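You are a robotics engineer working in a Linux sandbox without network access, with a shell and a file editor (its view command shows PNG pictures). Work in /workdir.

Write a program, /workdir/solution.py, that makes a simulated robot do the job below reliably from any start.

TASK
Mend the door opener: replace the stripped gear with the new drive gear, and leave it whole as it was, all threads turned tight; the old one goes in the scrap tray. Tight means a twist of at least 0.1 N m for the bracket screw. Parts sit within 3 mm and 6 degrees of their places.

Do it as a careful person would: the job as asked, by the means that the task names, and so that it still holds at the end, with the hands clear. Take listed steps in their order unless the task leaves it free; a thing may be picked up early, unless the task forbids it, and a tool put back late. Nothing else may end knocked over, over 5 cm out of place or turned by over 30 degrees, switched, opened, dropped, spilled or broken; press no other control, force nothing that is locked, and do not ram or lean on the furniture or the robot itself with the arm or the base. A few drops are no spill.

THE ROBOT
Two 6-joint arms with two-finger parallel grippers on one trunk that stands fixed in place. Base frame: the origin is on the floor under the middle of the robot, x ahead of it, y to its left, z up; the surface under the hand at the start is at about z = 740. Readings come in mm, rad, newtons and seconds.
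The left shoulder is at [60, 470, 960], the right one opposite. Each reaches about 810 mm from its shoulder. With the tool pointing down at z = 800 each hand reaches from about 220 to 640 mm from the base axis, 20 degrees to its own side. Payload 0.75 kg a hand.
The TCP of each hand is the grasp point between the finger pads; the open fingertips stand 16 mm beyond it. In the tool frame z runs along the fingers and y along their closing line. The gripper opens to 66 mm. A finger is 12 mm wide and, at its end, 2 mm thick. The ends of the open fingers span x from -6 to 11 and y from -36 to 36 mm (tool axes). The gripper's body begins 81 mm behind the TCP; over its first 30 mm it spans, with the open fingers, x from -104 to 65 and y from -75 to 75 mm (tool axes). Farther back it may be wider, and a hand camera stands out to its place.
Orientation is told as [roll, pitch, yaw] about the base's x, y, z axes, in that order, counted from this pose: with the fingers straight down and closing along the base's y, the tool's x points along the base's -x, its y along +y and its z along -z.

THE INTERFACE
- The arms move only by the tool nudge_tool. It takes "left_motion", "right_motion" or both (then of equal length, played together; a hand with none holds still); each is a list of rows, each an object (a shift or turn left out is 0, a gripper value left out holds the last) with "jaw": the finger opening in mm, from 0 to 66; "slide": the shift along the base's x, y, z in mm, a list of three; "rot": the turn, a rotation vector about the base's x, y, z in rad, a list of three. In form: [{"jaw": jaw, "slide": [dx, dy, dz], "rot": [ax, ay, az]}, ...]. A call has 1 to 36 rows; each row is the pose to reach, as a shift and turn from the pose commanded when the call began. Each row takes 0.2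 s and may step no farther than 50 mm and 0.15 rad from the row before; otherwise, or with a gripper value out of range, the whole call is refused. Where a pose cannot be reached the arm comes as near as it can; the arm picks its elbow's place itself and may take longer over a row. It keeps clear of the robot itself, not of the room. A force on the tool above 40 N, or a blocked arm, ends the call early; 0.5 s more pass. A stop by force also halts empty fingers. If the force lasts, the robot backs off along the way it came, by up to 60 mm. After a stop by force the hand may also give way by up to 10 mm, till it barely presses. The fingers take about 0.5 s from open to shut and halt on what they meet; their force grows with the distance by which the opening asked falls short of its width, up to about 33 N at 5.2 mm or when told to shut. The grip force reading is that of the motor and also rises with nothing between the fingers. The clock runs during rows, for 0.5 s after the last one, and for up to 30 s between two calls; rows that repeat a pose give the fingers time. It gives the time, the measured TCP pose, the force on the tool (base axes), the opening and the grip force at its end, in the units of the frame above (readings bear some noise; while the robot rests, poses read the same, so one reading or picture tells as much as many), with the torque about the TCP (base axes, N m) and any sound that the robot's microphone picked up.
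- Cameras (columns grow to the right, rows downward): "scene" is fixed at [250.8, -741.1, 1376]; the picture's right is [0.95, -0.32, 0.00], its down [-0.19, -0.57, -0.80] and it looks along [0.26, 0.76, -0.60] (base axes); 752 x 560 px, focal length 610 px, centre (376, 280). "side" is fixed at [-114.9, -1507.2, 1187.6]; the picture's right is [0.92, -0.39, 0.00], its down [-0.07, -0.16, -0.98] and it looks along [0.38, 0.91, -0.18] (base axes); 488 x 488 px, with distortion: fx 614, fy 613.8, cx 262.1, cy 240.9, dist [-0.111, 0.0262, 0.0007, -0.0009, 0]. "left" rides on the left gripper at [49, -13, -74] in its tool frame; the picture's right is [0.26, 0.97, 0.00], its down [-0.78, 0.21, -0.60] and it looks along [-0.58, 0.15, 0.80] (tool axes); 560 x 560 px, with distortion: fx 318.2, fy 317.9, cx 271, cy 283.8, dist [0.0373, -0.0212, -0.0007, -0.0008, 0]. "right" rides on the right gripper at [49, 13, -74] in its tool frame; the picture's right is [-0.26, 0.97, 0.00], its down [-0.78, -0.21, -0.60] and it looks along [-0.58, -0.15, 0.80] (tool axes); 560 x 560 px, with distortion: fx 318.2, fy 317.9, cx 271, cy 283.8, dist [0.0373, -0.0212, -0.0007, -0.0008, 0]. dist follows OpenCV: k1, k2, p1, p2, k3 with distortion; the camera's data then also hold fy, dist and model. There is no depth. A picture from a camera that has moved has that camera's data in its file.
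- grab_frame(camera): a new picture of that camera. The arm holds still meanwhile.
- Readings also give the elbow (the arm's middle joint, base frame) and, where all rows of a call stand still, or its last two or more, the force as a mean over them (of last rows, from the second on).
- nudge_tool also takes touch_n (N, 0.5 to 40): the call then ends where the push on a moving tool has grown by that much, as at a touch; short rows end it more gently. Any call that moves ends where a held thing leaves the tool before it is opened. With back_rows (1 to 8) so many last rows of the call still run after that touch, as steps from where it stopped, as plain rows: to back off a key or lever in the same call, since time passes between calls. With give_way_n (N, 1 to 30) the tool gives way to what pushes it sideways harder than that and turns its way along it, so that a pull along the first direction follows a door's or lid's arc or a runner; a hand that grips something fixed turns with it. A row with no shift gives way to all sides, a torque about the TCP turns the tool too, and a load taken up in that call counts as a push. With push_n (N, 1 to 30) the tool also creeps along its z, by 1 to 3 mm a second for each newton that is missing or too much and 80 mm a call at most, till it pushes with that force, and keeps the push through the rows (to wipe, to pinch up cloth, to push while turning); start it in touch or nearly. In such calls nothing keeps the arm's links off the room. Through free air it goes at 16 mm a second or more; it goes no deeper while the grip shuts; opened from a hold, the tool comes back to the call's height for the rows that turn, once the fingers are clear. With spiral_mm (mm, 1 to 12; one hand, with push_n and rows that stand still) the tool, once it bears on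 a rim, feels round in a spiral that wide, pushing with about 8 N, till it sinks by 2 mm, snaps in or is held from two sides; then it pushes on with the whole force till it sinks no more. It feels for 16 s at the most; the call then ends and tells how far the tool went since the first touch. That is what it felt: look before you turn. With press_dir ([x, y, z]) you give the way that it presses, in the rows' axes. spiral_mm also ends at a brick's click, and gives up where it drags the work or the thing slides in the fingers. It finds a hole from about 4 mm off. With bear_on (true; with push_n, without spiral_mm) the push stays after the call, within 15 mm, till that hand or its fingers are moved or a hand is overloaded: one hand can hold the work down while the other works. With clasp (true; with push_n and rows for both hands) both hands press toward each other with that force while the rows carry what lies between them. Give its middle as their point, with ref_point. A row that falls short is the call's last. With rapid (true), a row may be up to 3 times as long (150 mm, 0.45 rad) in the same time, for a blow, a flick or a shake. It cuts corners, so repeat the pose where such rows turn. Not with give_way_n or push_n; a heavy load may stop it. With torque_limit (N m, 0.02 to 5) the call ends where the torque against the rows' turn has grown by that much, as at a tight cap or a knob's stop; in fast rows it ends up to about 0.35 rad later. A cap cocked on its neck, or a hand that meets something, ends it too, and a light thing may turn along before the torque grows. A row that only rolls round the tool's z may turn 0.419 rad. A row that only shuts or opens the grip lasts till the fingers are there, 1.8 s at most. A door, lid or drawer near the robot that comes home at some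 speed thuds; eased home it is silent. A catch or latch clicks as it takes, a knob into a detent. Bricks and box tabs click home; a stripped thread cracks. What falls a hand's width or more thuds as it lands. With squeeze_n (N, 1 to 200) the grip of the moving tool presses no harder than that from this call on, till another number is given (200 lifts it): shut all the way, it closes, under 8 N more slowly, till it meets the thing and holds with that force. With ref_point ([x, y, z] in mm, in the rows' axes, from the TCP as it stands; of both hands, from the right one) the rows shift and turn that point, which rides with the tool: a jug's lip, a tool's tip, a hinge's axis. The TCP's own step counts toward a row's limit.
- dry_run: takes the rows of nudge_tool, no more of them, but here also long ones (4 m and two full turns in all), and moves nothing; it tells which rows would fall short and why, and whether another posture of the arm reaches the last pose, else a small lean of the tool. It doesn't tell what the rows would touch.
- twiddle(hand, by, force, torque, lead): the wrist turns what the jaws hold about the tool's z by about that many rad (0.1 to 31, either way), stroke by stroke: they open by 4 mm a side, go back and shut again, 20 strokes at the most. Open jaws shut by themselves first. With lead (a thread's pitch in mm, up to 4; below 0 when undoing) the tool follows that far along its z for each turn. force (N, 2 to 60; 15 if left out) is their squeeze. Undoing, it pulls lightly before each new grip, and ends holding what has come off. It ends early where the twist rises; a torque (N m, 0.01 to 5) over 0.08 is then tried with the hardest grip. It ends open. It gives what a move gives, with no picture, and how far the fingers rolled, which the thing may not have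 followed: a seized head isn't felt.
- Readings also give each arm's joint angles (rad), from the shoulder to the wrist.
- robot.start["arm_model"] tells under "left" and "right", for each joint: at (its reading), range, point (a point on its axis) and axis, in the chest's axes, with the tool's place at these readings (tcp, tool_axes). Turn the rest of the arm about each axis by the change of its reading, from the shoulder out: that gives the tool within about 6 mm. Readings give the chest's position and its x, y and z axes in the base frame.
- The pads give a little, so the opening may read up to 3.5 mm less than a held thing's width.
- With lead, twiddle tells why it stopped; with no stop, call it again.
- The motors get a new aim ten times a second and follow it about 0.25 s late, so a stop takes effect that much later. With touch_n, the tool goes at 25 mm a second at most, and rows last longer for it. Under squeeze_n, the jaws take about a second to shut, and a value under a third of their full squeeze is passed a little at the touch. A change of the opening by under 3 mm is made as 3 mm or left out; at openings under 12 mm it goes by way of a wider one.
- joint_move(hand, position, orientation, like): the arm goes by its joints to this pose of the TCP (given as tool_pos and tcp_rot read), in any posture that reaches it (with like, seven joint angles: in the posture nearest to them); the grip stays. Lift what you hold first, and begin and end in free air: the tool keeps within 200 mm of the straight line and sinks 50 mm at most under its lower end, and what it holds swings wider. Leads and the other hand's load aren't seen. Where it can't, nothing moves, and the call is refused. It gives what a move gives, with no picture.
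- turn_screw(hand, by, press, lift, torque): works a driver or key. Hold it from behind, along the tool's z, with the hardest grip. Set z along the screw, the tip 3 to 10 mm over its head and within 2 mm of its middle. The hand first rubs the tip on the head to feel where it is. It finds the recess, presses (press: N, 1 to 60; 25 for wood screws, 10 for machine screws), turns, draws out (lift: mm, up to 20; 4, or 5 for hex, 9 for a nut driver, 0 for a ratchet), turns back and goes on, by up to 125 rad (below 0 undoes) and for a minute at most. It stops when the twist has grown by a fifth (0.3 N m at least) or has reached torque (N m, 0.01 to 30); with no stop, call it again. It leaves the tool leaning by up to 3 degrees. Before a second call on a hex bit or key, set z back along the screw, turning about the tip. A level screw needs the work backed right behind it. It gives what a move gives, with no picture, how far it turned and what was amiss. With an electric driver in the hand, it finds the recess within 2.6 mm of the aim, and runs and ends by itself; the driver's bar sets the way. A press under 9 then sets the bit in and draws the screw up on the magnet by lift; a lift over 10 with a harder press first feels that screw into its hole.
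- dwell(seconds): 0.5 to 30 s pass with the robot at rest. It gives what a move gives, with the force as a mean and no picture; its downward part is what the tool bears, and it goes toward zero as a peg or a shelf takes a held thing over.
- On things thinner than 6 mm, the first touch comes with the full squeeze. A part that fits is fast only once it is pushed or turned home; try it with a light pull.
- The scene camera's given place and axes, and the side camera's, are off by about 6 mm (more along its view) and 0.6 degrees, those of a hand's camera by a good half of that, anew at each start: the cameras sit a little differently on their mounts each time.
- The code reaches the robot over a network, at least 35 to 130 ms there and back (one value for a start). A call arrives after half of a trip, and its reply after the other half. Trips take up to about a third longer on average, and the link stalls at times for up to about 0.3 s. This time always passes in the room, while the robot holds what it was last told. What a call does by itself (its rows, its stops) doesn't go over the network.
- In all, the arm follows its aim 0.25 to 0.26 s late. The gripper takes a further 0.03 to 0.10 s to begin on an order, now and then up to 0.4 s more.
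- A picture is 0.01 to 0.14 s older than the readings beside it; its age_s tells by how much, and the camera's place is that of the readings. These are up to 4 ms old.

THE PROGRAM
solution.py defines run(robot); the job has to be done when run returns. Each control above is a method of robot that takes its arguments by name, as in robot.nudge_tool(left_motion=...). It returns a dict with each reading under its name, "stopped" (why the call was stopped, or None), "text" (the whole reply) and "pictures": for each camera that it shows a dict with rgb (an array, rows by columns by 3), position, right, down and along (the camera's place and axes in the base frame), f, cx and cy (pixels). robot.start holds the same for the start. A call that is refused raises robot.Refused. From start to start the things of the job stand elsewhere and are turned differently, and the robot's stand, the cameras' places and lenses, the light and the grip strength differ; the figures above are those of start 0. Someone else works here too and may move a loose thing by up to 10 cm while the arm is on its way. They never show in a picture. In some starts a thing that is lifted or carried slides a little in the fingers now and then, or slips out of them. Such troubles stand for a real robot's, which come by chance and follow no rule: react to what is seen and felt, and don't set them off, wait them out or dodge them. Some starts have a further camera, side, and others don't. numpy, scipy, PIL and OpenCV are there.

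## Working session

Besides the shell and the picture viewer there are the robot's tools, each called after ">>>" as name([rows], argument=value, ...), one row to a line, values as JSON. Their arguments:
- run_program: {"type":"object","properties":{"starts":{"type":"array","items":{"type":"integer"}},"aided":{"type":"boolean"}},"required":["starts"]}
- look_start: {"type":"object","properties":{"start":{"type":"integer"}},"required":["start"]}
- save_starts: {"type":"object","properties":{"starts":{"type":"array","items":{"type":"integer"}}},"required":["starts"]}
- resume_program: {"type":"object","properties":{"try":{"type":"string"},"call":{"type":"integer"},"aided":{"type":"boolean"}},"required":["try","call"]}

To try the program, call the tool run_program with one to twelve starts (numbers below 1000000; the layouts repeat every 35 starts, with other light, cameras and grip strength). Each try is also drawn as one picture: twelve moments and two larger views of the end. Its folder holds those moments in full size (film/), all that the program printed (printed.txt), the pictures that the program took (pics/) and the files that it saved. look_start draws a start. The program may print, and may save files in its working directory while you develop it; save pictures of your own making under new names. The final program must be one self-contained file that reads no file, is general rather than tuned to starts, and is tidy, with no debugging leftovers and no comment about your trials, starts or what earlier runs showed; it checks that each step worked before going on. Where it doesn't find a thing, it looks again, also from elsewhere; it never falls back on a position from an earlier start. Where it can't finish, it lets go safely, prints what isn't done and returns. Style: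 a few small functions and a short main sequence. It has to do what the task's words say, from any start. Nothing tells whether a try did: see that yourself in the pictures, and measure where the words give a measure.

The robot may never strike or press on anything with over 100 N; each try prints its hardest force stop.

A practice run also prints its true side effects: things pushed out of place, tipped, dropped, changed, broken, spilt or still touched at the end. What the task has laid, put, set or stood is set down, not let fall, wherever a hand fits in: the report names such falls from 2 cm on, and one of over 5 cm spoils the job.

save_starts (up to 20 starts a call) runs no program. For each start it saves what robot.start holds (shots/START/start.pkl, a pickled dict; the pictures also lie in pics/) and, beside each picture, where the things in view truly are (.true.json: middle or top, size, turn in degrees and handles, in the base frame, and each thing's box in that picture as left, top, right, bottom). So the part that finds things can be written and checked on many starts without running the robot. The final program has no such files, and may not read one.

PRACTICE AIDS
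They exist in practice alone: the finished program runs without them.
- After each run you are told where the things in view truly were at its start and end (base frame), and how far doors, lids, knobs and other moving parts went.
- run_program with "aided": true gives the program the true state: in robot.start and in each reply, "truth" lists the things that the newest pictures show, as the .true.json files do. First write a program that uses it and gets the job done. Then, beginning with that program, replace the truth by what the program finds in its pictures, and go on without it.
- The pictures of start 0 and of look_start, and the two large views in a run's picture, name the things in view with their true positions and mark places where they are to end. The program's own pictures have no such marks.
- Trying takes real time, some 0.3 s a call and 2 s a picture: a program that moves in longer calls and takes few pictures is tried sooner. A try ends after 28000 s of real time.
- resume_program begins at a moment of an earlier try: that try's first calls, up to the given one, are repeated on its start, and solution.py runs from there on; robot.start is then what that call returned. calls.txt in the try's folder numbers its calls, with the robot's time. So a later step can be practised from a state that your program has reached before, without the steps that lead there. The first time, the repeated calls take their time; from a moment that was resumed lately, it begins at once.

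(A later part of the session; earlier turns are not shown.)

```bash
cd /workdir/dev; cat p/f_carry.py p/y_main.py p/z_run.py p/d_bench.py
```

```text
# ---------------------------------------------------------------- moving a part

SHAFT_TOP, LEDGES = 114.5, (0, 18, 50, 82)
SHIFTS = [(0, 0, 0), (0, 0, 0), (1.5, 0, 0), (-1.5, 0, 0), (0, 1.5, 0), (0, -1.5, 0)]


def spot_aslant(view, part, near, least):
    T, good = part.aslant(view, near)
    say('aslant', part.name, T[:3, 3], np.degrees(lean(T)), good)  #D
    if good > least:
        part.T = T
    return good > least


def spot(arm, part):
    """Look for the part close to where it should be, and note its place. Tells whether it was seen."""
    view, bench = arm.view(), arm.bench
    if bench.on_shaft(part.T):
        T, good = part.fit(view, part.T, (2, 2, 3), (.01, .01), (5, 3, 2, 2))
        say('spot on shaft', part.name, gap_to(part.T, T)[:3], np.degrees(gap_to(part.T, T)[3:]), good); tell(bench, part.name)  #D
        return view.located and good > part.sure_seated and norm(gap_to(part.T, T)[:3]) < 4
    T, good = part.search(view, part.T[2, 3], part.T, 130)
    say('spot', part.name, gap_to(part.T, T)[:3], np.degrees(gap_to(part.T, T)[3:]), good); tell(bench, part.name)  #D
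    if good > .48:
        part.T = flat(T) if lean(T) < .12 else T
    return part.fell and spot_aslant(view, part, flat(T), max(good + .12, .6)) or good > .48


def confirm(arm, thing):
    """Make sure that a thing is still about where it was. If not, find it and start over."""
    was = thing.T
    if not spot(arm, thing):
        if not arm.bench.on_shaft(was):
            arm.bench.find(thing)
        raise Missed(f'the {thing.name} is not where it was')
    if norm((thing.T - was)[:3, 3]) > 20 or abs(lean(thing.T) - lean(was)) > .15:
        raise Missed(f'the {thing.name} has moved')


def let_go(arm, place):
    part = arm.load
    arm.jaw(min(part.width + 20, 64))
    arm.load, part.T, part.fell, part.askew = None, place, False, False
    arm.go(arm.over(arm.true(), 40), 12, free=False)


def take(arm, part, grip, start):
    """Pinch the part and lift it clear."""
    arm.jaw(min(part.width + 24, 64), 1)
    arm.travel(arm.over(start @ grip, 40))
    confirm(arm, part)
    start = spun(part.T, heading(start[:, 0])) if part.round else part.T
    arm.settle(arm.over(start @ grip), 2)
    arm.go(raised(start @ grip, 2), 8)
    arm.settle(start @ grip, 1.3)
    arm.jaw(0, 3, squeeze_n=200)
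    say('pinched', part.name, gap_to(start @ grip, arm.true())[:3], arm.get('finger_gap'), arm.get('ft_force'))  #D
    arm.load, part.grip, part.held, part.places, part.T = part, grip, inv(arm.true()) @ start, [start], None
    part.held[1, 3] = 0
    if abs(arm.get('finger_gap') - part.width) > 3.2:
        let_go(arm, start)
        raise Missed(f'the {part.name} was not gripped well')
    if not arm.ease(raised(arm.over(start @ grip), 4), 1):
        arm.ease(start @ grip, -1)
        let_go(arm, start)
        raise Stuck(f'the {part.name} does not come up')


def in_hand(arm, part):
    """Note how the part sits in the fingers, in which it may have slid down or swung. Gives the view."""
    view, tool, best = arm.view(of_load=True), arm.true(), (None, 0.)
    axes = turn(UP * heading(np.cross(tool[:3, 1], UP)))
    for swing, slide in itertools.product((0, .15, -.15, .4, -.4), (0, 6, 12)):
        guess = tool @ pose(UP * slide) @ about(PINCH, [0, swing, 0]) @ part.held
        best = best_fit([best, part.fit(view, guess, (3, .7, 3), (.01, .07), axes=axes, height=max(part.pinch, 4))])
        if best[1] > .75:
            break
    T, good = best if best[1] else (tool @ part.held, 0.)  #D
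    say('in hand', part.name, gap_to(part.held, inv(tool) @ T)[:3], np.degrees(gap_to(part.held, inv(tool) @ T)[3:]), good, 'at', T[:3, 3], arm.get('finger_gap')); tell(arm.bench, part.name)  #D
    arm.check_grip()
    if best[1] > .45:
        part.held = inv(tool) @ best[0]
    part.askew = best[1] < .45 or lean(part.grip @ part.held) > .22
    return view


def peek(arm, goal, base):
    """Look past the load at the thing that it is to go on. Gives the goal as seen from there."""
    def fault(T):
        view = arm.masked(T, part)
        return norm(T - above) / 400 - view.shows(lay(view, base.edges, was)[1]).mean() - min(arm.room(T), 15) / 30

    part, was = arm.load, base.T
    above = raised(arm.over(goal @ part.grip), base.standoff)
    poses = [above @ pose((x, y, 0)) for x in (0, 30, 70, 110) for y in (-110, -80, -55, 55, 80, 110)]
    arm.travel(sorted(poses, key=fault)[part.misses % 4])
    say('peek', (inv(above) @ arm.true())[:3, 3], fault(arm.true()))  #D
    if base is arm.bench.opener:
        arm.view()
    else:
        confirm(arm, base)
    return pose((base.T - was)[:3, 3] * [1, 1, 0]) @ goal


def bring(arm, part, goal):
    """Hold the part over the goal. Gives the pose that the hand has when the part is there."""
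    bench, hand = arm.bench, goal @ part.grip
    arm.travel(arm.over(hand))
    part.places.insert(0, goal)
    if not in_hand(arm, part).sharp and bench.on_shaft(goal):
        peek(arm, goal, bench.opener)
        arm.travel(arm.over(hand))
        in_hand(arm, part)
    hand = pose((goal - hand @ part.held)[:3, 3]) @ hand if part.round or part.askew else goal @ inv(part.held)
    arm.settle(arm.over(hand), 2)
    return hand


def slide_on(arm, part, hand):
    """Slide the part down the shaft and press it home. Tells whether it is there."""
    bench, snaps = arm.bench, part is arm.bench.cap
    bench.heard = ''
    if part.askew:
        return False
    arm.land(part.held[:3, 3], apply(bench.opener.T, UP * SHAFT_TOP) + SHIFTS[part.misses % 6], 5, 4)
    if arm.seek(hand) > 12:
        return False
    if snaps:
        in_hand(arm, part)
    if not part.askew:
        arm.press(hand, 25 if snaps else 7)
    return 'snap' in bench.heard or not snaps


def set_down(arm, part, hand):
    arm.ease(hand, -1, rocks=0)
    arm.press(raised(hand, -8), 7)
    return True


def put(arm, part, goal):
    """Bring the held part over the goal, lower it until it rests, and let go. A blocked place is not chosen again."""
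    hand = bring(arm, part, goal)
    down = (slide_on if arm.bench.on_shaft(goal) else set_down)(arm, part, hand)
    say('pressed', gap_to(hand, arm.true())[:3], arm.get('ft_force')); tell(arm.bench, part.name)  #D
    if not down or arm.true()[2, 3] > hand[2, 3] + 9:
        arm.go(arm.over(hand), 8, free=False)
        in_hand(arm, part)
        arm.bench.table &= norm(MAP - goal[:2, 3], axis=2) > 10
        raise Missed(f'the {part.name} does not go down')
    let_go(arm, goal)
    confirm(arm, part)


def move(bench, part, goal):
    """Move a part to the goal, which may lie on a loose thing, in one trip or more."""
    for _ in range(3):
        arm, grip, start, end = choose(bench, part, goal)
        if start is not None:
            take(arm, part, grip, start)
        put(arm, part, peek(arm, end, bench.under(end)) if bench.under(end) else end)
        if norm((end - goal)[:3, 3]) < 1:
            return
    raise Failed(f'the {part.name} could not be moved')


def track(arm, part):
    """Find a part that has fallen: in its place, caught aslant on the shaft, or wherever it has come to lie."""
    bench, part.fell = arm.bench, True
    top = raised(bench.opener.T, SHAFT_TOP - 8)
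    for place in part.places:
        shaft = bench.on_shaft(place)
        part.T = bench.seat(part) if shaft else place
        arm.travel(arm.over(level((top if shaft else place)[:3, 3], heading(place[:, 0])) @ part.grip, 40))
        if spot(arm, part) or shaft and spot_aslant(arm.view(), part, top, .6):
            return
    bench.find(part, heights=LEDGES)


def check_on(bench, part):
    """Look again at a part on the table, which a falling one may have knocked away."""
    if part.T is not None and not bench.on_shaft(part.T):
        arm = bench.nearest(part.T)
        arm.travel(arm.over(leaning(arm, part.T[:3, 3], 0), 110))
        spot(arm, part)


def recover(bench):
    """After a miss: see where a lost load has gone, and fit the working arm to the opener afresh."""
    arm = bench.working
    part = arm.load
    if part:
        part.misses += 1
    if part and not arm.holds():
        arm.load = None
        arm.jaw(20)
        arm.go(raised(arm.true(), 25), free=False)
        arm.jaw(64)
        if part is bench.driver:
            part.T = bench.block.T @ HOLSTER
        elif part is not bench.screw:
            track(arm, part)
            check_on(bench, bench.cap)
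    if bench.opener.T is not None and not (arm.load and part.misses % 2):
        orient(bench, arm)
# ---------------------------------------------------------------- the job

def park(bench, part, *riders):
    move(bench, part, resting_place(bench, part, *riders))


def scrap(bench, part):
    move(bench, part, level([*bench.tray.T[:2, 3], TABLE + 4]))


def take_off_bracket(bench):
    """Park the bracket. If its screws still hold it, undo them further."""
    try:
        park(bench, bench.bracket)
    except Stuck:
        for name in SCREWS:
            spin(bench, name, -1)
        raise


def refit(bench, part):
    move(bench, part, bench.seat(part))


def refit_bracket(bench):
    """Seat the bracket, and once more if a screw has tipped over instead of finding its post."""
    refit(bench, bench.bracket)
    if any(head_height(*visit(bench, name)) is None for name in SCREWS):
        refit(bench, bench.bracket)


def go_home(bench):
    for arm in bench.arms:
        arm.travel_alone(arm.home)


def lay_down(bench):
    """Lower the load, if there is one, to a bare place and let go. The screwdriver is laid nearly flat."""
    arm = bench.holder()
    if arm:
        part = arm.load
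        _, place = stance(arm, part, part.grip, bare_place(bench, part), True)
        if part is bench.driver:
            place = spun(place, heading(place[:3, 3] - arm.shoulder)) @ pose((-100, 0, 0), turn([0, 1.3, 0]))
        hand = place @ inv(part.held)
        arm.travel(arm.over(hand))
        set_down(arm, part, hand)
        let_go(arm, place)


def attempt(bench, action, *arguments):
    """Do one step, and start it over after a miss."""
    for tries_left in range(8, -1, -1):
        try:
            if tries_left < 8:
                recover(bench)
            return action(bench, *arguments)
        except (Missed, bench.robot.Refused) as trouble:
            say('MISSED', trouble)  #D
            if not tries_left:
                raise Failed(trouble) from trouble
            print(f'Trying again: {trouble}.')


def give_up(bench):
    """Put away what is held, and take the hands clear."""
    has_driver = any(arm.load is bench.driver for arm in bench.arms)
    for action in [return_driver] * has_driver + [lay_down, go_home]:
        try:
            attempt(bench, action)
        except Failed as trouble:
            print(f'While clearing up: {trouble}.')


def plan(bench):
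    return [('find the things', survey),
            ('take off the cap', park, bench.cap),
            ('take off the sprocket', park, bench.sprocket, bench.bracket),
            ('undo the left screw', spin, 'left', -1),
            ('undo the right screw', spin, 'right', -1),
            ('take off the bracket', take_off_bracket),
            ('put the stripped gear in the tray', scrap, bench.old),
            ('fit the new gear', refit, bench.new),
            ('put the bracket back', refit_bracket),
            ('run in the right screw', spin, 'right', 1),
            ('run in the left screw', spin, 'left', 1),
            ('tighten the right screw', tighten, 'right'),
            ('tighten the left screw', tighten, 'left'),
            ('put the screwdriver back', return_driver),
            ('put the sprocket back', refit, bench.sprocket),
            ('put the cap back', refit, bench.cap),
            ('clear the hands', go_home)]
def run(robot):
    bench = Bench(robot)
    steps = plan(bench)
    for done, (_, action, *arguments) in enumerate(steps):
        try:
            attempt(bench, action, *arguments)
        except Failed as trouble:
            print(f'Stopped: {trouble}. Not done:', ', '.join(text for text, *_ in steps[done:]))
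            return give_up(bench)
    print('The new gear is in, and the opener is whole again.')
# ---------------------------------------------------------------- the bench

PLATFORM = 180, 838


class Bench:
    """The robot, the things before it, and the bare table as far as it has been seen."""

    def __init__(self, robot):
        self.robot, self.now, self.things = robot, robot.start, make_things()
        self.__dict__.update(self.things)
        self.old.twin, self.new.twin = self.new, self.old
        self.left, self.right = self.arms = Arm(self, 'left'), Arm(self, 'right')
        self.table, self.edge = np.zeros(MAP.shape[:2], bool), PLATFORM[0]
        self.working, self.heard = self.right, ''

    def call(self, name, **arguments):
        reply = getattr(self.robot, name)(**arguments)
        if 'left_tool_pos' in reply:
            self.now, self.heard = reply, f"{self.heard} {reply.get('heard', '')}".strip()
        return reply

    def picture(self, camera):
        self.call('dwell', seconds=.5)
        return self.call('grab_frame', camera=camera)['pictures'][camera]

    def distance(self, P, *ignored):
        """How far the points P are from the nearest thing, or from the robot's own platform."""
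        least = norm(np.maximum(P[:, ::2] - PLATFORM, 0), axis=1)
        for thing in self.things.values():
            if thing.T is not None and thing not in ignored:
                p = ((P - thing.T[:3, 3]) @ thing.T[:3, :3])[:, None]
                low, high = np.hsplit(np.array(thing.boxes), 2)
                d = np.maximum(low - p, p - high)
                least = np.minimum(least, (norm(np.maximum(d, 0), axis=2) + np.minimum(d.max(2), 0)).min(1))
        return least

    def nearest(self, T):
        return min(self.arms, key=lambda arm: norm(T[:3, 3] - arm.shoulder))

    def holder(self):
        return next((arm for arm in self.arms if arm.load), None)

    def on_shaft(self, T):
        return norm((T - self.opener.T)[:2, 3]) < 8 and T[2, 3] > TABLE + 25

    def under(self, T):
        """The loose thing that a part at T lies on, if any."""
        bases = [base for base in (self.tray, self.sprocket) if base.T is not None and not self.on_shaft(base.T)]
        return next((base for base in bases if norm((T - base.T)[:2, 3]) < 1), None)

    def seat(self, part):
        return raised(self.opener.T, part.seat)

    def landmarks(self):
        """The opener's outline: with the bracket while that is on, and its fittings while the screwdriver is out."""
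        if any(arm.load is self.driver for arm in self.arms):
            return np.vstack([self.opener.edges, FITTINGS])
        if self.bracket.T is not None and self.on_shaft(self.bracket.T):
            return self.opener.edges
        return np.vstack([PLATE, POSTS])

    def scene(self):
        view = View(self.picture('scene'))  #D
        self.note(None, view)  #D
        return view  #D
        return View(self.picture('scene'))

    def lookouts(self, thing):
        """Pictures from ever more places, those nearest to the thing's last place first.

        Each new search for a thing turns to the scene camera later, so that one picture cannot mislead it for good.
        """
        thing.searches += 1
        places = [(arm, pose((x, y * arm.side, 1050), pointing(0, tilt)))
                  for y in (260, 130, 400) for arm in self.arms[::-1] for x, tilt in ((270, 0), (350, .4))]
        if thing.T is not None:
            places.sort(key=lambda place: abs(place[1][1, 3] - thing.T[1, 3]))
        for count, (arm, T) in enumerate(places, 1):
            if count >= min(thing.searches, 4):
                yield self.scene()
            arm.travel(T)
            yield arm.view()

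    def past_opener(self, view):
        """The view less all that the opener hides."""
        for box in self.opener.boxes if self.opener.T is not None else ():
            view = view.without(apply(self.opener.T, list(itertools.product(*zip(box[:3], box[3:])))))
        return view

    def search(self, thing, view, heights):
        """The best fit of a thing that stands at one of these heights over the table."""
        self.map_table(view)
        tries = [(self.past_opener(view), TABLE), *((view, TABLE + z) for z in heights)]
        T, good, z = best_fit((*thing.search(seen, z), z) for seen, z in tries)
        say('find', thing.name, None if T is None else T[:3, 3], good)  #D
        return None if T is None else raised(flat(T), z - T[2, 3]), good

    def find(self, thing, views=(), heights=(0,)):
        """Find a thing in these views or else in new ones, with a closer look at whatever is much like it."""
        for group in itertools.chain([views], zip(self.lookouts(thing))):
            T, good = best_fit(self.search(thing, view, heights) for view in group)
            if .25 < good < thing.sure:
                arm, x, y = self.nearest(T), *T[:2, 3]
                arm.travel(arm.within_reach(pose((max(x - 40, 260), y, 1030), pointing(0))))
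                T, good = self.search(thing, arm.view(), heights)
            if good >= thing.sure:
                thing.T = T
                return
        raise Failed(f'the {thing.name} was not found')

    def map_table(self, view):
        self.table |= cv2.morphologyEx(brown(*view.plan(TABLE)).astype(np.uint8), cv2.MORPH_CLOSE, np.ones((7, 7))) > 0


def orient(bench, arm):
    """Fit an arm's model to the opener from high above it. Gives that view."""
    arm.doubt = arm.doubt + spread(*[.005] * 6, 2, 2, 2)
    for shift in ((-50, 0, 290), (-90, 40, 290), (-30, -40, 290), (-70, 0, 290)):
        arm.travel(arm.within_reach(pose(apply(bench.opener.T, shift) + [0, 30 * arm.side, 0], pointing(0))))
        view = arm.view()
        if view.located:
            return view
    raise Failed(f'the {arm.name} hand does not see the opener')


def front_edge(bench, arm):
    """The x at which the table ends toward the robot: a long, straight step from grey to brown, seen from above."""
    arm.travel(pose((300, 130 * arm.side, 1050), pointing(0, -.2)))
    r, _, b = arm.view().plan(TABLE)
    tint, x = (r - b) / (r + b + 1), MAP[0, :-8, 0]
    length = 2 * ((tint[:, 8:] - tint[:, :-8] > .14) & (r[:, :-8] > 0)).sum(0)
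    say('edge', x[(length > 240) & (x < bench.opener.T[0, 3] - 90)].max(initial=0), length.max(), 'opener', bench.opener.T[0, 3])  #D
    return x[(length > 240) & (x < bench.opener.T[0, 3] - 90)].max(initial=PLATFORM[0])


def survey(bench):
    """Find all things, and fit each arm's model to the opener."""
    views = [View(bench.now['pictures']['scene'])]
    for arm in bench.arms:
        arm.sync()
        arm.go(pose([*arm.true()[:2, 3], arm.home[2, 3]], pointing(0)), 35)
        for x, y, least in ((0, 0, .9), (80, 0, .85), (40, 70, .8), (40, -70, .7)):
            arm.go(pose((x, y, 0)) @ arm.home, 35)
            if arm.calibrate(least):
                break
        else:
            raise Failed(f'the {arm.name} camera does not see its fingers')
    views.append(bench.scene())
    bench.find(bench.opener, views)
    for part in (bench.cap, bench.sprocket, bench.bracket, bench.old):
        part.T = bench.seat(part)
    for arm in bench.arms:
        views.insert(0, orient(bench, arm))
    for view in views:
        bench.map_table(view)
    for thing in (bench.block, bench.tray, bench.new):
        bench.find(thing, views)
    bench.driver.T = bench.block.T @ HOLSTER
    bench.edge = front_edge(bench, bench.right)
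```

```bash
cd /workdir/dev; cat p/harness.py; cat mp.py; cat sm.py
```

```text
# ---- development harness
import zlib, base64, pickle, traceback, time
np.set_printoptions(precision=2, suppress=True, linewidth=220)
DEV = {}


def say(*a):
    a = ['%4d %5.0f' % (DEV['n'], DEV['bench'].now['clock']), *[('%.2f' % x if isinstance(x, float) else x) for x in a]]
    print(*a, file=open('say.txt', 'a'))
    if str(a[1]).startswith(('## end', '## FAIL')):
        print(*a)


def tell(bench, *names):
    """truth as the newest reply has it"""
    for t in DEV.get('truth', []):
        if any(n in t['name'] for n in names):
            say('   *', t['name'], t.get('centre'), t.get('yaw'), t.get('tilt'))


def run(robot):
    import copy
    states, log, notes = {}, [], []
    DEV['n'] = 0

    def keep(step):
        b = DEV['bench']
        robot_, b.robot = b.robot, None
        now, b.now = b.now, {k: v for k, v in b.now.items() if k not in ('pictures', 'truth', 'text', 'arm_model')}
        if step >= 0 or DEV['n'] not in states:
            states[DEV['n']] = zlib.compress(pickle.dumps((step, DEV['n'], dump(b))))
        b.robot, b.now = robot_, now

    def dump(b):
        things = {k: {a: getattr(t, a) for a in ('T', 'held', 'grip', 'places', 'misses', 'fell', 'askew', 'collar', 'hand') if hasattr(t, a)} for k, t in b.things.items()}
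        arms = [{k: v for k, v in a.__dict__.items() if k not in ('bench', 'load', 'picture')} for a in b.arms]
        loads = [[k for k, t in b.things.items() if t is a.load] for a in b.arms]
        return things, arms, loads, np.packbits(b.table), b.now

    plain = Bench.call

    def call(self, name, **kw):
        keep(-1)
        DEV['n'] += 1
        reply = plain(self, name, **kw)
        if 'truth' in reply:
            DEV['truth'] = reply['truth']
        log.append((DEV['n'], name, kw, {k: v for k, v in reply.items() if k != 'pictures'}))
        return reply

    def note(self, arm, view):
        pic = dict(rgb=cv2.imencode('.png', view.rgb[..., :3].astype(np.uint8))[1], f=view.f, c=view.c, dist=view.dist, T=view.T,
                   hidden=np.packbits(view.hidden))
        notes.append(dict(n=DEV['n'], cam=arm.name if arm else 'scene', pic=pic, tool=arm.true() if arm else None,
                          gap=arm.get('finger_gap') if arm else None, truth=DEV.get('truth'),
                          things={k: (t.T, t.held) for k, t in self.things.items()}))
    Bench.call, Bench.note = call, note
    plain_send = Arm.send
    rng = np.random.default_rng([int(abs(robot.start['left_tool_pos'][0]) * 10), int(abs(robot.start['right_tool_pos'][1]) * 10), DROP[3] if DROP else 0])
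    DEV['rows'] = rng.integers(DROP[1], DROP[2]) if DROP else 1e9

    def send(self, steps, jaw=None, **options):
        if self.load and DROP and DEV.get('step') == DROP[0] and DEV['rows'] >= 0 and self.true()[2, 3] > DROP[4]:
            k = DEV['rows']
            DEV['rows'] -= len(steps)
            if DEV['rows'] < 0:
                steps = (list(steps) + [steps[-1]] * 3)[:k + 3]
                rows = [dict(slide=d[:3].tolist(), rot=d[3:].tolist(), **({'jaw': self.load.width + 4} if i >= k else {})) for i, d in enumerate(steps)]
                self.bench.call('nudge_tool', **{self.name + '_motion': rows})
                self.bench.call('nudge_tool', **{self.name + '_motion': [dict(jaw=0)] * 3})
                self.sync()
                self.bench.picture('scene')
                say('DROPPED', self.load.name, 'at', self.true()[:3, 3] - self.bench.opener.T[:3, 3], [(t['name'], (t['centre'] - self.bench.opener.T[:3, 3]).round(), t.get('tilt')) for t in DEV.get('truth', []) if self.load.name.split()[-1] in t['name'] and t.get('centre')])
                self.bench.scene()
                return False
        return plain_send(self, steps, jaw, **options)
    Arm.send = send
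    first = 0
    if STATE:
        first, DEV['n'], (things, arms, loads, table, now) = pickle.loads(zlib.decompress(base64.b64decode(STATE)))
        init, Arm.__init__ = Arm.__init__, lambda self, bench, name: None
        bench = Bench(robot)
        for k, d in things.items():
            bench.things[k].__dict__.update(d)
        for a, d, load in zip(bench.arms, arms, loads):
            a.__dict__.update(d, bench=bench, load=bench.things[load[0]] if load else None)
        bench.table = np.unpackbits(table)[:bench.table.size].reshape(bench.table.shape).astype(bool)
        if 'left_tool_pos' not in bench.now:
            bench.now = now
    else:
        bench = Bench(robot)
    DEV['bench'] = bench
    k = first
    try:
        steps = plan(bench)
        for k, (text, action, *args) in enumerate(steps):
            if 0 <= first <= k < LAST and (not ONLY or k in ONLY):
                DEV['step'] = k
                keep(k)
                say('##', k, text)
                t0 = time.process_time()
                attempt(bench, action, *args)
        k = min(LAST, len(steps))
        if first >= 0: keep(k)
        say('## end', k, 'cpu', time.process_time())
        if 'extra' in globals():
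            extra(bench)
    except Exception:
        print(traceback.format_exc().splitlines()[-1]); say(traceback.format_exc())
        say('## FAILED in', k)
    finally:
        pickle.dump(log, open('log.pkl', 'wb'))
        pickle.dump(notes, open('notes.pkl', 'wb'))
        pickle.dump(states, open('states.pkl', 'wb'))
"""mp.py [last=N] [from=RUN:START:STEP|cCALL] [x=extra] [final] [only=0,1,2] [drop=STEP,ROWMIN,ROWMAX,SEED,ZMIN]"""
import zlib,sys,pickle,base64,glob,re
o=dict(a.split('=') if '=' in a else (a,1) for a in sys.argv[1:]); state=None
src='\n\n'.join(open(f).read().rstrip('\n')+'\n' for f in sorted(glob.glob('/workdir/dev/p/[a-y]_*.py')))
if 'final' in o:
    src=''.join(l for l in src.splitlines(True) if not l.rstrip().endswith('#D'))+'\n\n'+open('/workdir/dev/p/z_run.py').read()
else:
    if 'from' in o:
        r,st,k=o['from'].split(':'); d=glob.glob(f'/workdir/runs/{int(r):03d}_start{st}')[0]
        n,s=[(n,s) for n,s in pickle.load(open(d+'/states.pkl','rb')).items() if (n==int(k[1:]) if k[0]=='c' else pickle.loads(zlib.decompress(s))[0]==int(k))][0]
        state=base64.b64encode(s if k[0]!='c' and 'step' not in o else zlib.compress(pickle.dumps((int(o.get('step',-1)),*pickle.loads(zlib.decompress(s))[1:])))).decode(); print('resume',d.split('/')[-1],'call',n)
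    if 'x' in o: src+='\n\n'+open(f"/workdir/dev/{o['x']}.py").read()
    src+=open('/workdir/dev/p/harness.py').read()+f"\nSTATE = {state!r}\nLAST = {o.get('last',99)}\nONLY = [{o.get('only','')}]\nDROP = [{o.get('drop','')}]\n"
open(o.get('out','/workdir/solution.py'),'w').write(src); compile(src,'s','exec')
"""sm.py run : summary of troubles"""
import sys,glob,re,itertools
for r in sys.argv[1:]:
  r,*only=r.split(':')
  for d in sorted(glob.glob(f'/workdir/runs/{int(r):03d}_*')):
    if only and d.split('start')[-1] not in only: continue
    L=open(d+'/say.txt').read().splitlines(); step=''; out=[]; rocks={}; sweeps=0; lost=0
    for l in L:
        w=l.split()
        if len(w)<3: continue
        if w[2]=='##': step=w[3]
        if w[2]=='rock': rocks[step]=rocks.get(step,0)+1
        if w[2]=='lean': sweeps+=1
        if w[2]=='STOPPED' and 'left the tool' in l and step in ('9','10'): continue
        if w[2]=='MISSED': out.append((step,w[0],' '.join(w[3:])[:60]))
        if w[2]=='STOPPED': out.append((step,w[0],'SLIP' if 'left the tool' in l else 'FORCE' if 'force on' in l else 'STOP '+' '.join(w[3:])[:60]))
        if 'Failed' in w[0] or 'Error' in w[0]: out.append((step,'',l[:120].replace('<run_path>.','')))
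    print(d.split('/')[-1],' '.join(L[-1].split()[2:5]),'rocks',' '.join(f'{k}:{v}' for k,v in rocks.items()),'sweeps',sweeps)
    t=[f'[{k[0]}] {g[0][1]} {k[1]}'+(f' x{len(g)}' if len(g)>1 else '') for k,g in ((k,list(g)) for k,g in itertools.groupby(out,lambda o:(o[0],o[2])))]
    t and print('    '+'; '.join(t))
```

```bash
cd /workdir/dev; python3 mp.py last=3 drop=2,22,34,1,800; awk 'length>120 && !/#D$/' p/[a-y]_*.py
```

```text
(no output)
```

>>> run_program(starts=[1099,1064,1029,1106], aided=true)

```text
start 1099: the program ran to its end; ended at 206 s after 125 calls; force stops 0; side effects: none; picture: runs/131_start1099/film.png
truly, at the start (base frame, mm): new drive gear middle [644.0, 134.0, 755.0], turned 132.0 degrees; bearing bracket middle [450.0, 60.0, 818.0], turned -90.0 degrees; chain sprocket middle [450.0, 60.0, 833.0], turned -90.0 degrees; bracket screw middle [450.0, 118.0, 811.0], turned -90.0 degrees; bracket screw middle [450.0, 2.0, 811.0], turned -90.0 degrees; shaft cap middle [450.0, 60.0, 851.0], turned -90.0 degrees; stripped gear middle [450.0, 60.0, 789.0], turned -90.0 degrees; scrap tray inside top [632.0, -132.0, 744.0], turned -12.0 degrees; cross screwdriver middle [331.0, -310.0, 848.0], turned -109.0 degrees; screw block middle [329.0, -247.0, 775.0], turned -91.0 degrees
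truly, at the end (base frame, mm): new drive gear middle [644.0, 134.0, 755.0], turned 132.0 degrees; bearing bracket middle [450.0, 60.0, 818.0], turned -90.0 degrees; chain sprocket middle [308.0, -28.0, 748.0], turned -103.0 degrees; bracket screw middle [450.0, 118.0, 811.0], turned -90.0 degrees; shaft cap middle [332.0, 56.0, 748.0], turned -90.0 degrees; stripped gear middle [450.0, 60.0, 789.0], turned -90.0 degrees; scrap tray inside top [632.0, -132.0, 744.0], turned -12.0 degrees; screw block middle [329.0, -247.0, 775.0], turned -91.0 degrees; cross screwdriver middle [331.0, -310.0, 848.0], turned -109.0 degrees; scrap tray middle [632.0, -132.0, 754.0], turned -102.0 degrees
Trying again: the sprocket is not in the hand.
 125   205 ## end 3 cpu 15.67

start 1064: the program ran to its end; ended at 191 s after 122 calls; force stops 0; side effects: none; picture: runs/131_start1064/film.png
truly, at the start (base frame, mm): new drive gear middle [644.0, 134.0, 755.0], turned 132.0 degrees; bearing bracket middle [450.0, 60.0, 818.0], turned -90.0 degrees; chain sprocket middle [450.0, 60.0, 833.0], turned -90.0 degrees; bracket screw middle [450.0, 118.0, 811.0], turned -90.0 degrees; bracket screw middle [450.0, 2.0, 811.0], turned -90.0 degrees; shaft cap middle [450.0, 60.0, 851.0], turned -90.0 degrees; stripped gear middle [450.0, 60.0, 789.0], turned -90.0 degrees; scrap tray inside top [632.0, -132.0, 744.0], turned -12.0 degrees; cross screwdriver middle [331.0, -310.0, 848.0], turned -109.0 degrees; screw block middle [329.0, -247.0, 775.0], turned -91.0 degrees; scrap tray middle [632.0, -132.0, 754.0], turned -102.0 degrees
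truly, at the end (base frame, mm): new drive gear middle [644.0, 134.0, 755.0], turned 132.0 degrees; bearing bracket middle [450.0, 60.0, 818.0], turned -90.0 degrees; chain sprocket middle [310.0, -24.0, 748.0], turned -115.0 degrees; bracket screw middle [450.0, 118.0, 811.0], turned -90.0 degrees; bracket screw middle [450.0, 2.0, 811.0], turned -90.0 degrees; shaft cap middle [334.0, 60.0, 748.0], turned -99.0 degrees; stripped gear middle [450.0, 60.0, 789.0], turned -90.0 degrees; scrap tray inside top [632.0, -132.0, 744.0], turned -12.0 degrees; screw block middle [329.0, -247.0, 775.0], turned -91.0 degrees; cross screwdriver middle [331.0, -310.0, 848.0], turned -109.0 degrees; scrap tray middle [632.0, -132.0, 754.0], turned -102.0 degrees
Trying again: the sprocket is not in the hand.
 122   191 ## end 3 cpu 12.97

start 1029: the program ran to its end; ended at 222 s after 140 calls; force stops 0; side effects: none; picture: runs/131_start1029/film.png
truly, at the start (base frame, mm): new drive gear middle [644.0, 134.0, 755.0], turned 132.0 degrees; bearing bracket middle [450.0, 60.0, 818.0], turned -90.0 degrees; chain sprocket middle [450.0, 60.0, 833.0], turned -90.0 degrees; bracket screw middle [450.0, 118.0, 811.0], turned -90.0 degrees; bracket screw middle [450.0, 2.0, 811.0], turned -90.0 degrees; shaft cap middle [450.0, 60.0, 851.0], turned -90.0 degrees; stripped gear middle [450.0, 60.0, 789.0], turned -90.0 degrees; scrap tray inside top [632.0, -132.0, 744.0], turned -12.0 degrees; cross screwdriver middle [331.0, -310.0, 848.0], turned -109.0 degrees; screw block middle [329.0, -247.0, 775.0], turned -91.0 degrees; scrap tray middle [632.0, -132.0, 754.0], turned -102.0 degrees
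truly, at the end (base frame, mm): new drive gear middle [644.0, 134.0, 755.0], turned 132.0 degrees; bearing bracket middle [450.0, 60.0, 818.0], turned -90.0 degrees; chain sprocket middle [307.0, -18.0, 748.0], turned -101.0 degrees; bracket screw middle [450.0, 118.0, 811.0], turned -90.0 degrees; bracket screw middle [450.0, 2.0, 811.0], turned -90.0 degrees; shaft cap middle [331.0, 68.0, 748.0], turned -94.0 degrees; stripped gear middle [450.0, 60.0, 789.0], turned -90.0 degrees; scrap tray inside top [632.0, -132.0, 744.0], turned -12.0 degrees; cross screwdriver middle [331.0, -310.0, 848.0], turned -109.0 degrees; screw block middle [329.0, -247.0, 775.0], turned -91.0 degrees; scrap tray middle [632.0, -132.0, 754.0], turned -102.0 degrees
Trying again: the sprocket is not in the hand.
Trying again: the sprocket is not in the hand.
 140   222 ## end 3 cpu 16.77

start 1106: the program ran to its end; ended at 209 s after 118 calls; force stops 0; side effects: none; picture: runs/131_start1106/film.png
truly, at the start (base frame, mm): new drive gear middle [539.0, 358.0, 755.0], turned -81.0 degrees; bearing bracket middle [400.0, 10.0, 818.0], turned -90.0 degrees; chain sprocket middle [400.0, 10.0, 833.0], turned -90.0 degrees; bracket screw middle [400.0, 68.0, 811.0], turned -90.0 degrees; bracket screw middle [400.0, -48.0, 811.0], turned -90.0 degrees; shaft cap middle [400.0, 10.0, 851.0], turned -90.0 degrees; stripped gear middle [400.0, 10.0, 789.0], turned -90.0 degrees; scrap tray inside top [523.0, -210.0, 744.0], turned 20.0 degrees; cross screwdriver middle [318.0, -380.0, 848.0], turned -126.0 degrees; screw block middle [335.0, -319.0, 775.0], turned -108.0 degrees; scrap tray middle [523.0, -210.0, 754.0], turned -70.0 degrees
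truly, at the end (base frame, mm): new drive gear middle [539.0, 358.0, 755.0], turned -81.0 degrees; bearing bracket middle [400.0, 10.0, 818.0], turned -90.0 degrees; chain sprocket middle [375.0, 287.0, 748.0], turned -67.0 degrees; bracket screw middle [400.0, 68.0, 811.0], turned -90.0 degrees; bracket screw middle [400.0, -48.0, 811.0], turned -90.0 degrees; shaft cap middle [293.0, 0.0, 748.0], turned -81.0 degrees; stripped gear middle [400.0, 10.0, 789.0], turned -90.0 degrees; scrap tray inside top [523.0, -210.0, 744.0], turned 20.0 degrees; cross screwdriver middle [318.0, -380.0, 848.0], turned -126.0 degrees; screw block middle [335.0, -319.0, 775.0], turned -108.0 degrees; scrap tray middle [523.0, -210.0, 754.0], turned -70.0 degrees
Trying again: the sprocket is not in the hand.
 118   209 ## end 3 cpu 33.87
```

```bash
cd /workdir/dev; python3 sm.py 131; grep -h -A14 DROPPED ../runs/131_start1099/say.txt | cut -c1-200; grep -h -A14 DROPPED ../runs/131_start1029/say.txt | cut -c1-200
```

```text
131_start1029 ## end 3 rocks  sweeps 0
    [2] 73 the sprocket is not in the hand; [2] 97 SLIP; [2] 98 the sprocket is not in the hand
131_start1064 ## end 3 rocks  sweeps 0
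    [2] 80 the sprocket is not in the hand
131_start1099 ## end 3 rocks  sweeps 0
    [2] 80 the sprocket is not in the hand
131_start1106 ## end 3 rocks  sweeps 0
    [2] 77 the sprocket is not in the hand
  78   136 DROPPED sprocket at [  1.79  -2.89 159.07] [('chain sprocket', array([-12., -10.,  93.]), 0)]
  80   137    ease [ 0.48 -1.58  3.77] [-5.2  5.8 -2.5]
  80   137 MISSED the sprocket is not in the hand
  83   142   route left [464.  67. 925.] [] [463.  69. 908.]
  86   145   locate left [-0.12  0.05 -0.  ] [-0.02 -0.01 -0.02] 0.92 [0.21 0.26 0.2 ]
  86   145 spot on shaft sprocket [-0.48 -0.2  -0.01] [-0.01 -0.02 -0.  ] 0.82
  86   145    * chain sprocket [450.0, 60.0, 833.0] -90.00 0
  86   145   route left [462.  68. 908.] [array([423.,  67., 902.]), array([403.,  67., 895.])] [344.  65. 866.]
  91   153   locate left [-0.43 -0.42  1.02] [-0.1   0.02 -0.02] 0.85 [0.3  0.46 0.36]
  91   153 spot shaft cap [ 0.21 -0.26  0.56] [0.01 0.01 0.  ] 0.87
  91   153    * shaft cap [332.0, 56.0, 748.0] -90.00 0
  91   153   route left [344.  64. 868.] [] [ 412.  101. 1030.]
  94   158   locate left [ 0.81  0.66 -0.34] [ 0.27 -0.15  0.05] 0.97 [0.82 0.65 0.33]
  94   158 free spot sprocket 21.60 [318. -16. 740.]
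  94   158 choose sprocket left cost 3.14 tilt 0.00 [462.  70. 825.] -0.00 46 [318. -16. 740.] -0.00 52
  71   122 DROPPED sprocket at [  0.08  -0.11 156.21] [('chain sprocket', array([ 1.,  9., 93.]), 0)]
  73   124    ease [-0.8   0.84  0.73] [-0.1  0.5 -0.6]
  73   124 MISSED the sprocket is not in the hand
  76   128   route left [448.  51. 921.] [] [450.  50. 908.]
  79   130   locate left [ 0.03  0.24 -0.17] [0.04 0.   0.01] 0.90 [0.19 0.24 0.2 ]
  79   130 spot on shaft sprocket [ 0.12 -0.09 -0.  ] [-0.02 -0.01 -0.  ] 0.83
  79   130    * chain sprocket [450.0, 60.0, 833.0] -95.00 0
  79   130   route left [450.  49. 909.] [array([410.,  51., 902.]), array([380.,  52., 892.])] [330.  55. 866.]
  84   137   locate left [-0.53 -0.94  0.48] [0.02 0.2  0.05] 0.90 [0.23 0.29 0.34]
  84   137 spot shaft cap [ 0.48 -0.76 -0.01] [ -0.12  -0.14 146.9 ] 1.00
  84   137    * shaft cap [331.0, 68.0, 748.0] -94.00 0
  84   137   route left [328.  54. 868.] [] [ 397.   83. 1030.]
  87   142   locate left [-0.09  0.33 -0.21] [-0.08 -0.07  0.04] 0.94 [0.78 0.7  0.34]
  87   142 free spot sprocket 26.43 [306. -28. 740.]
  87   142 choose sprocket left cost 7.21 tilt 4.01 [449.  51. 825.] -0.00 45 [306. -28. 740.] 0.00 51
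```

```bash
cd /workdir/dev; python3 mp.py final; python3 lint.py | grep -v nodoc; awk 'length>120' ../solution.py; cp ../solution.py final_132.py; cp -r p p_132; wc ../solution.py; grep -n "say(\|tell(\|DEV\|#D\|open(" ../solution.py
```

```text
unused def run
red 176 unused ['b']
blue 180 unused ['g']
set_down 1160 unused ['part']
[(27, 'make_things'), (24, 'survey'), (23, 'take_screw'), (23, 'stand_driver'), (22, 'spin'), (22, 'free_spot'), (22, 'fit'), (21, 'go'), (19, 'take'), (19, 'land'), (18, 'tighten'), (18, 'take_driver')] 177
 1730 10800 79507 ../solution.py
```

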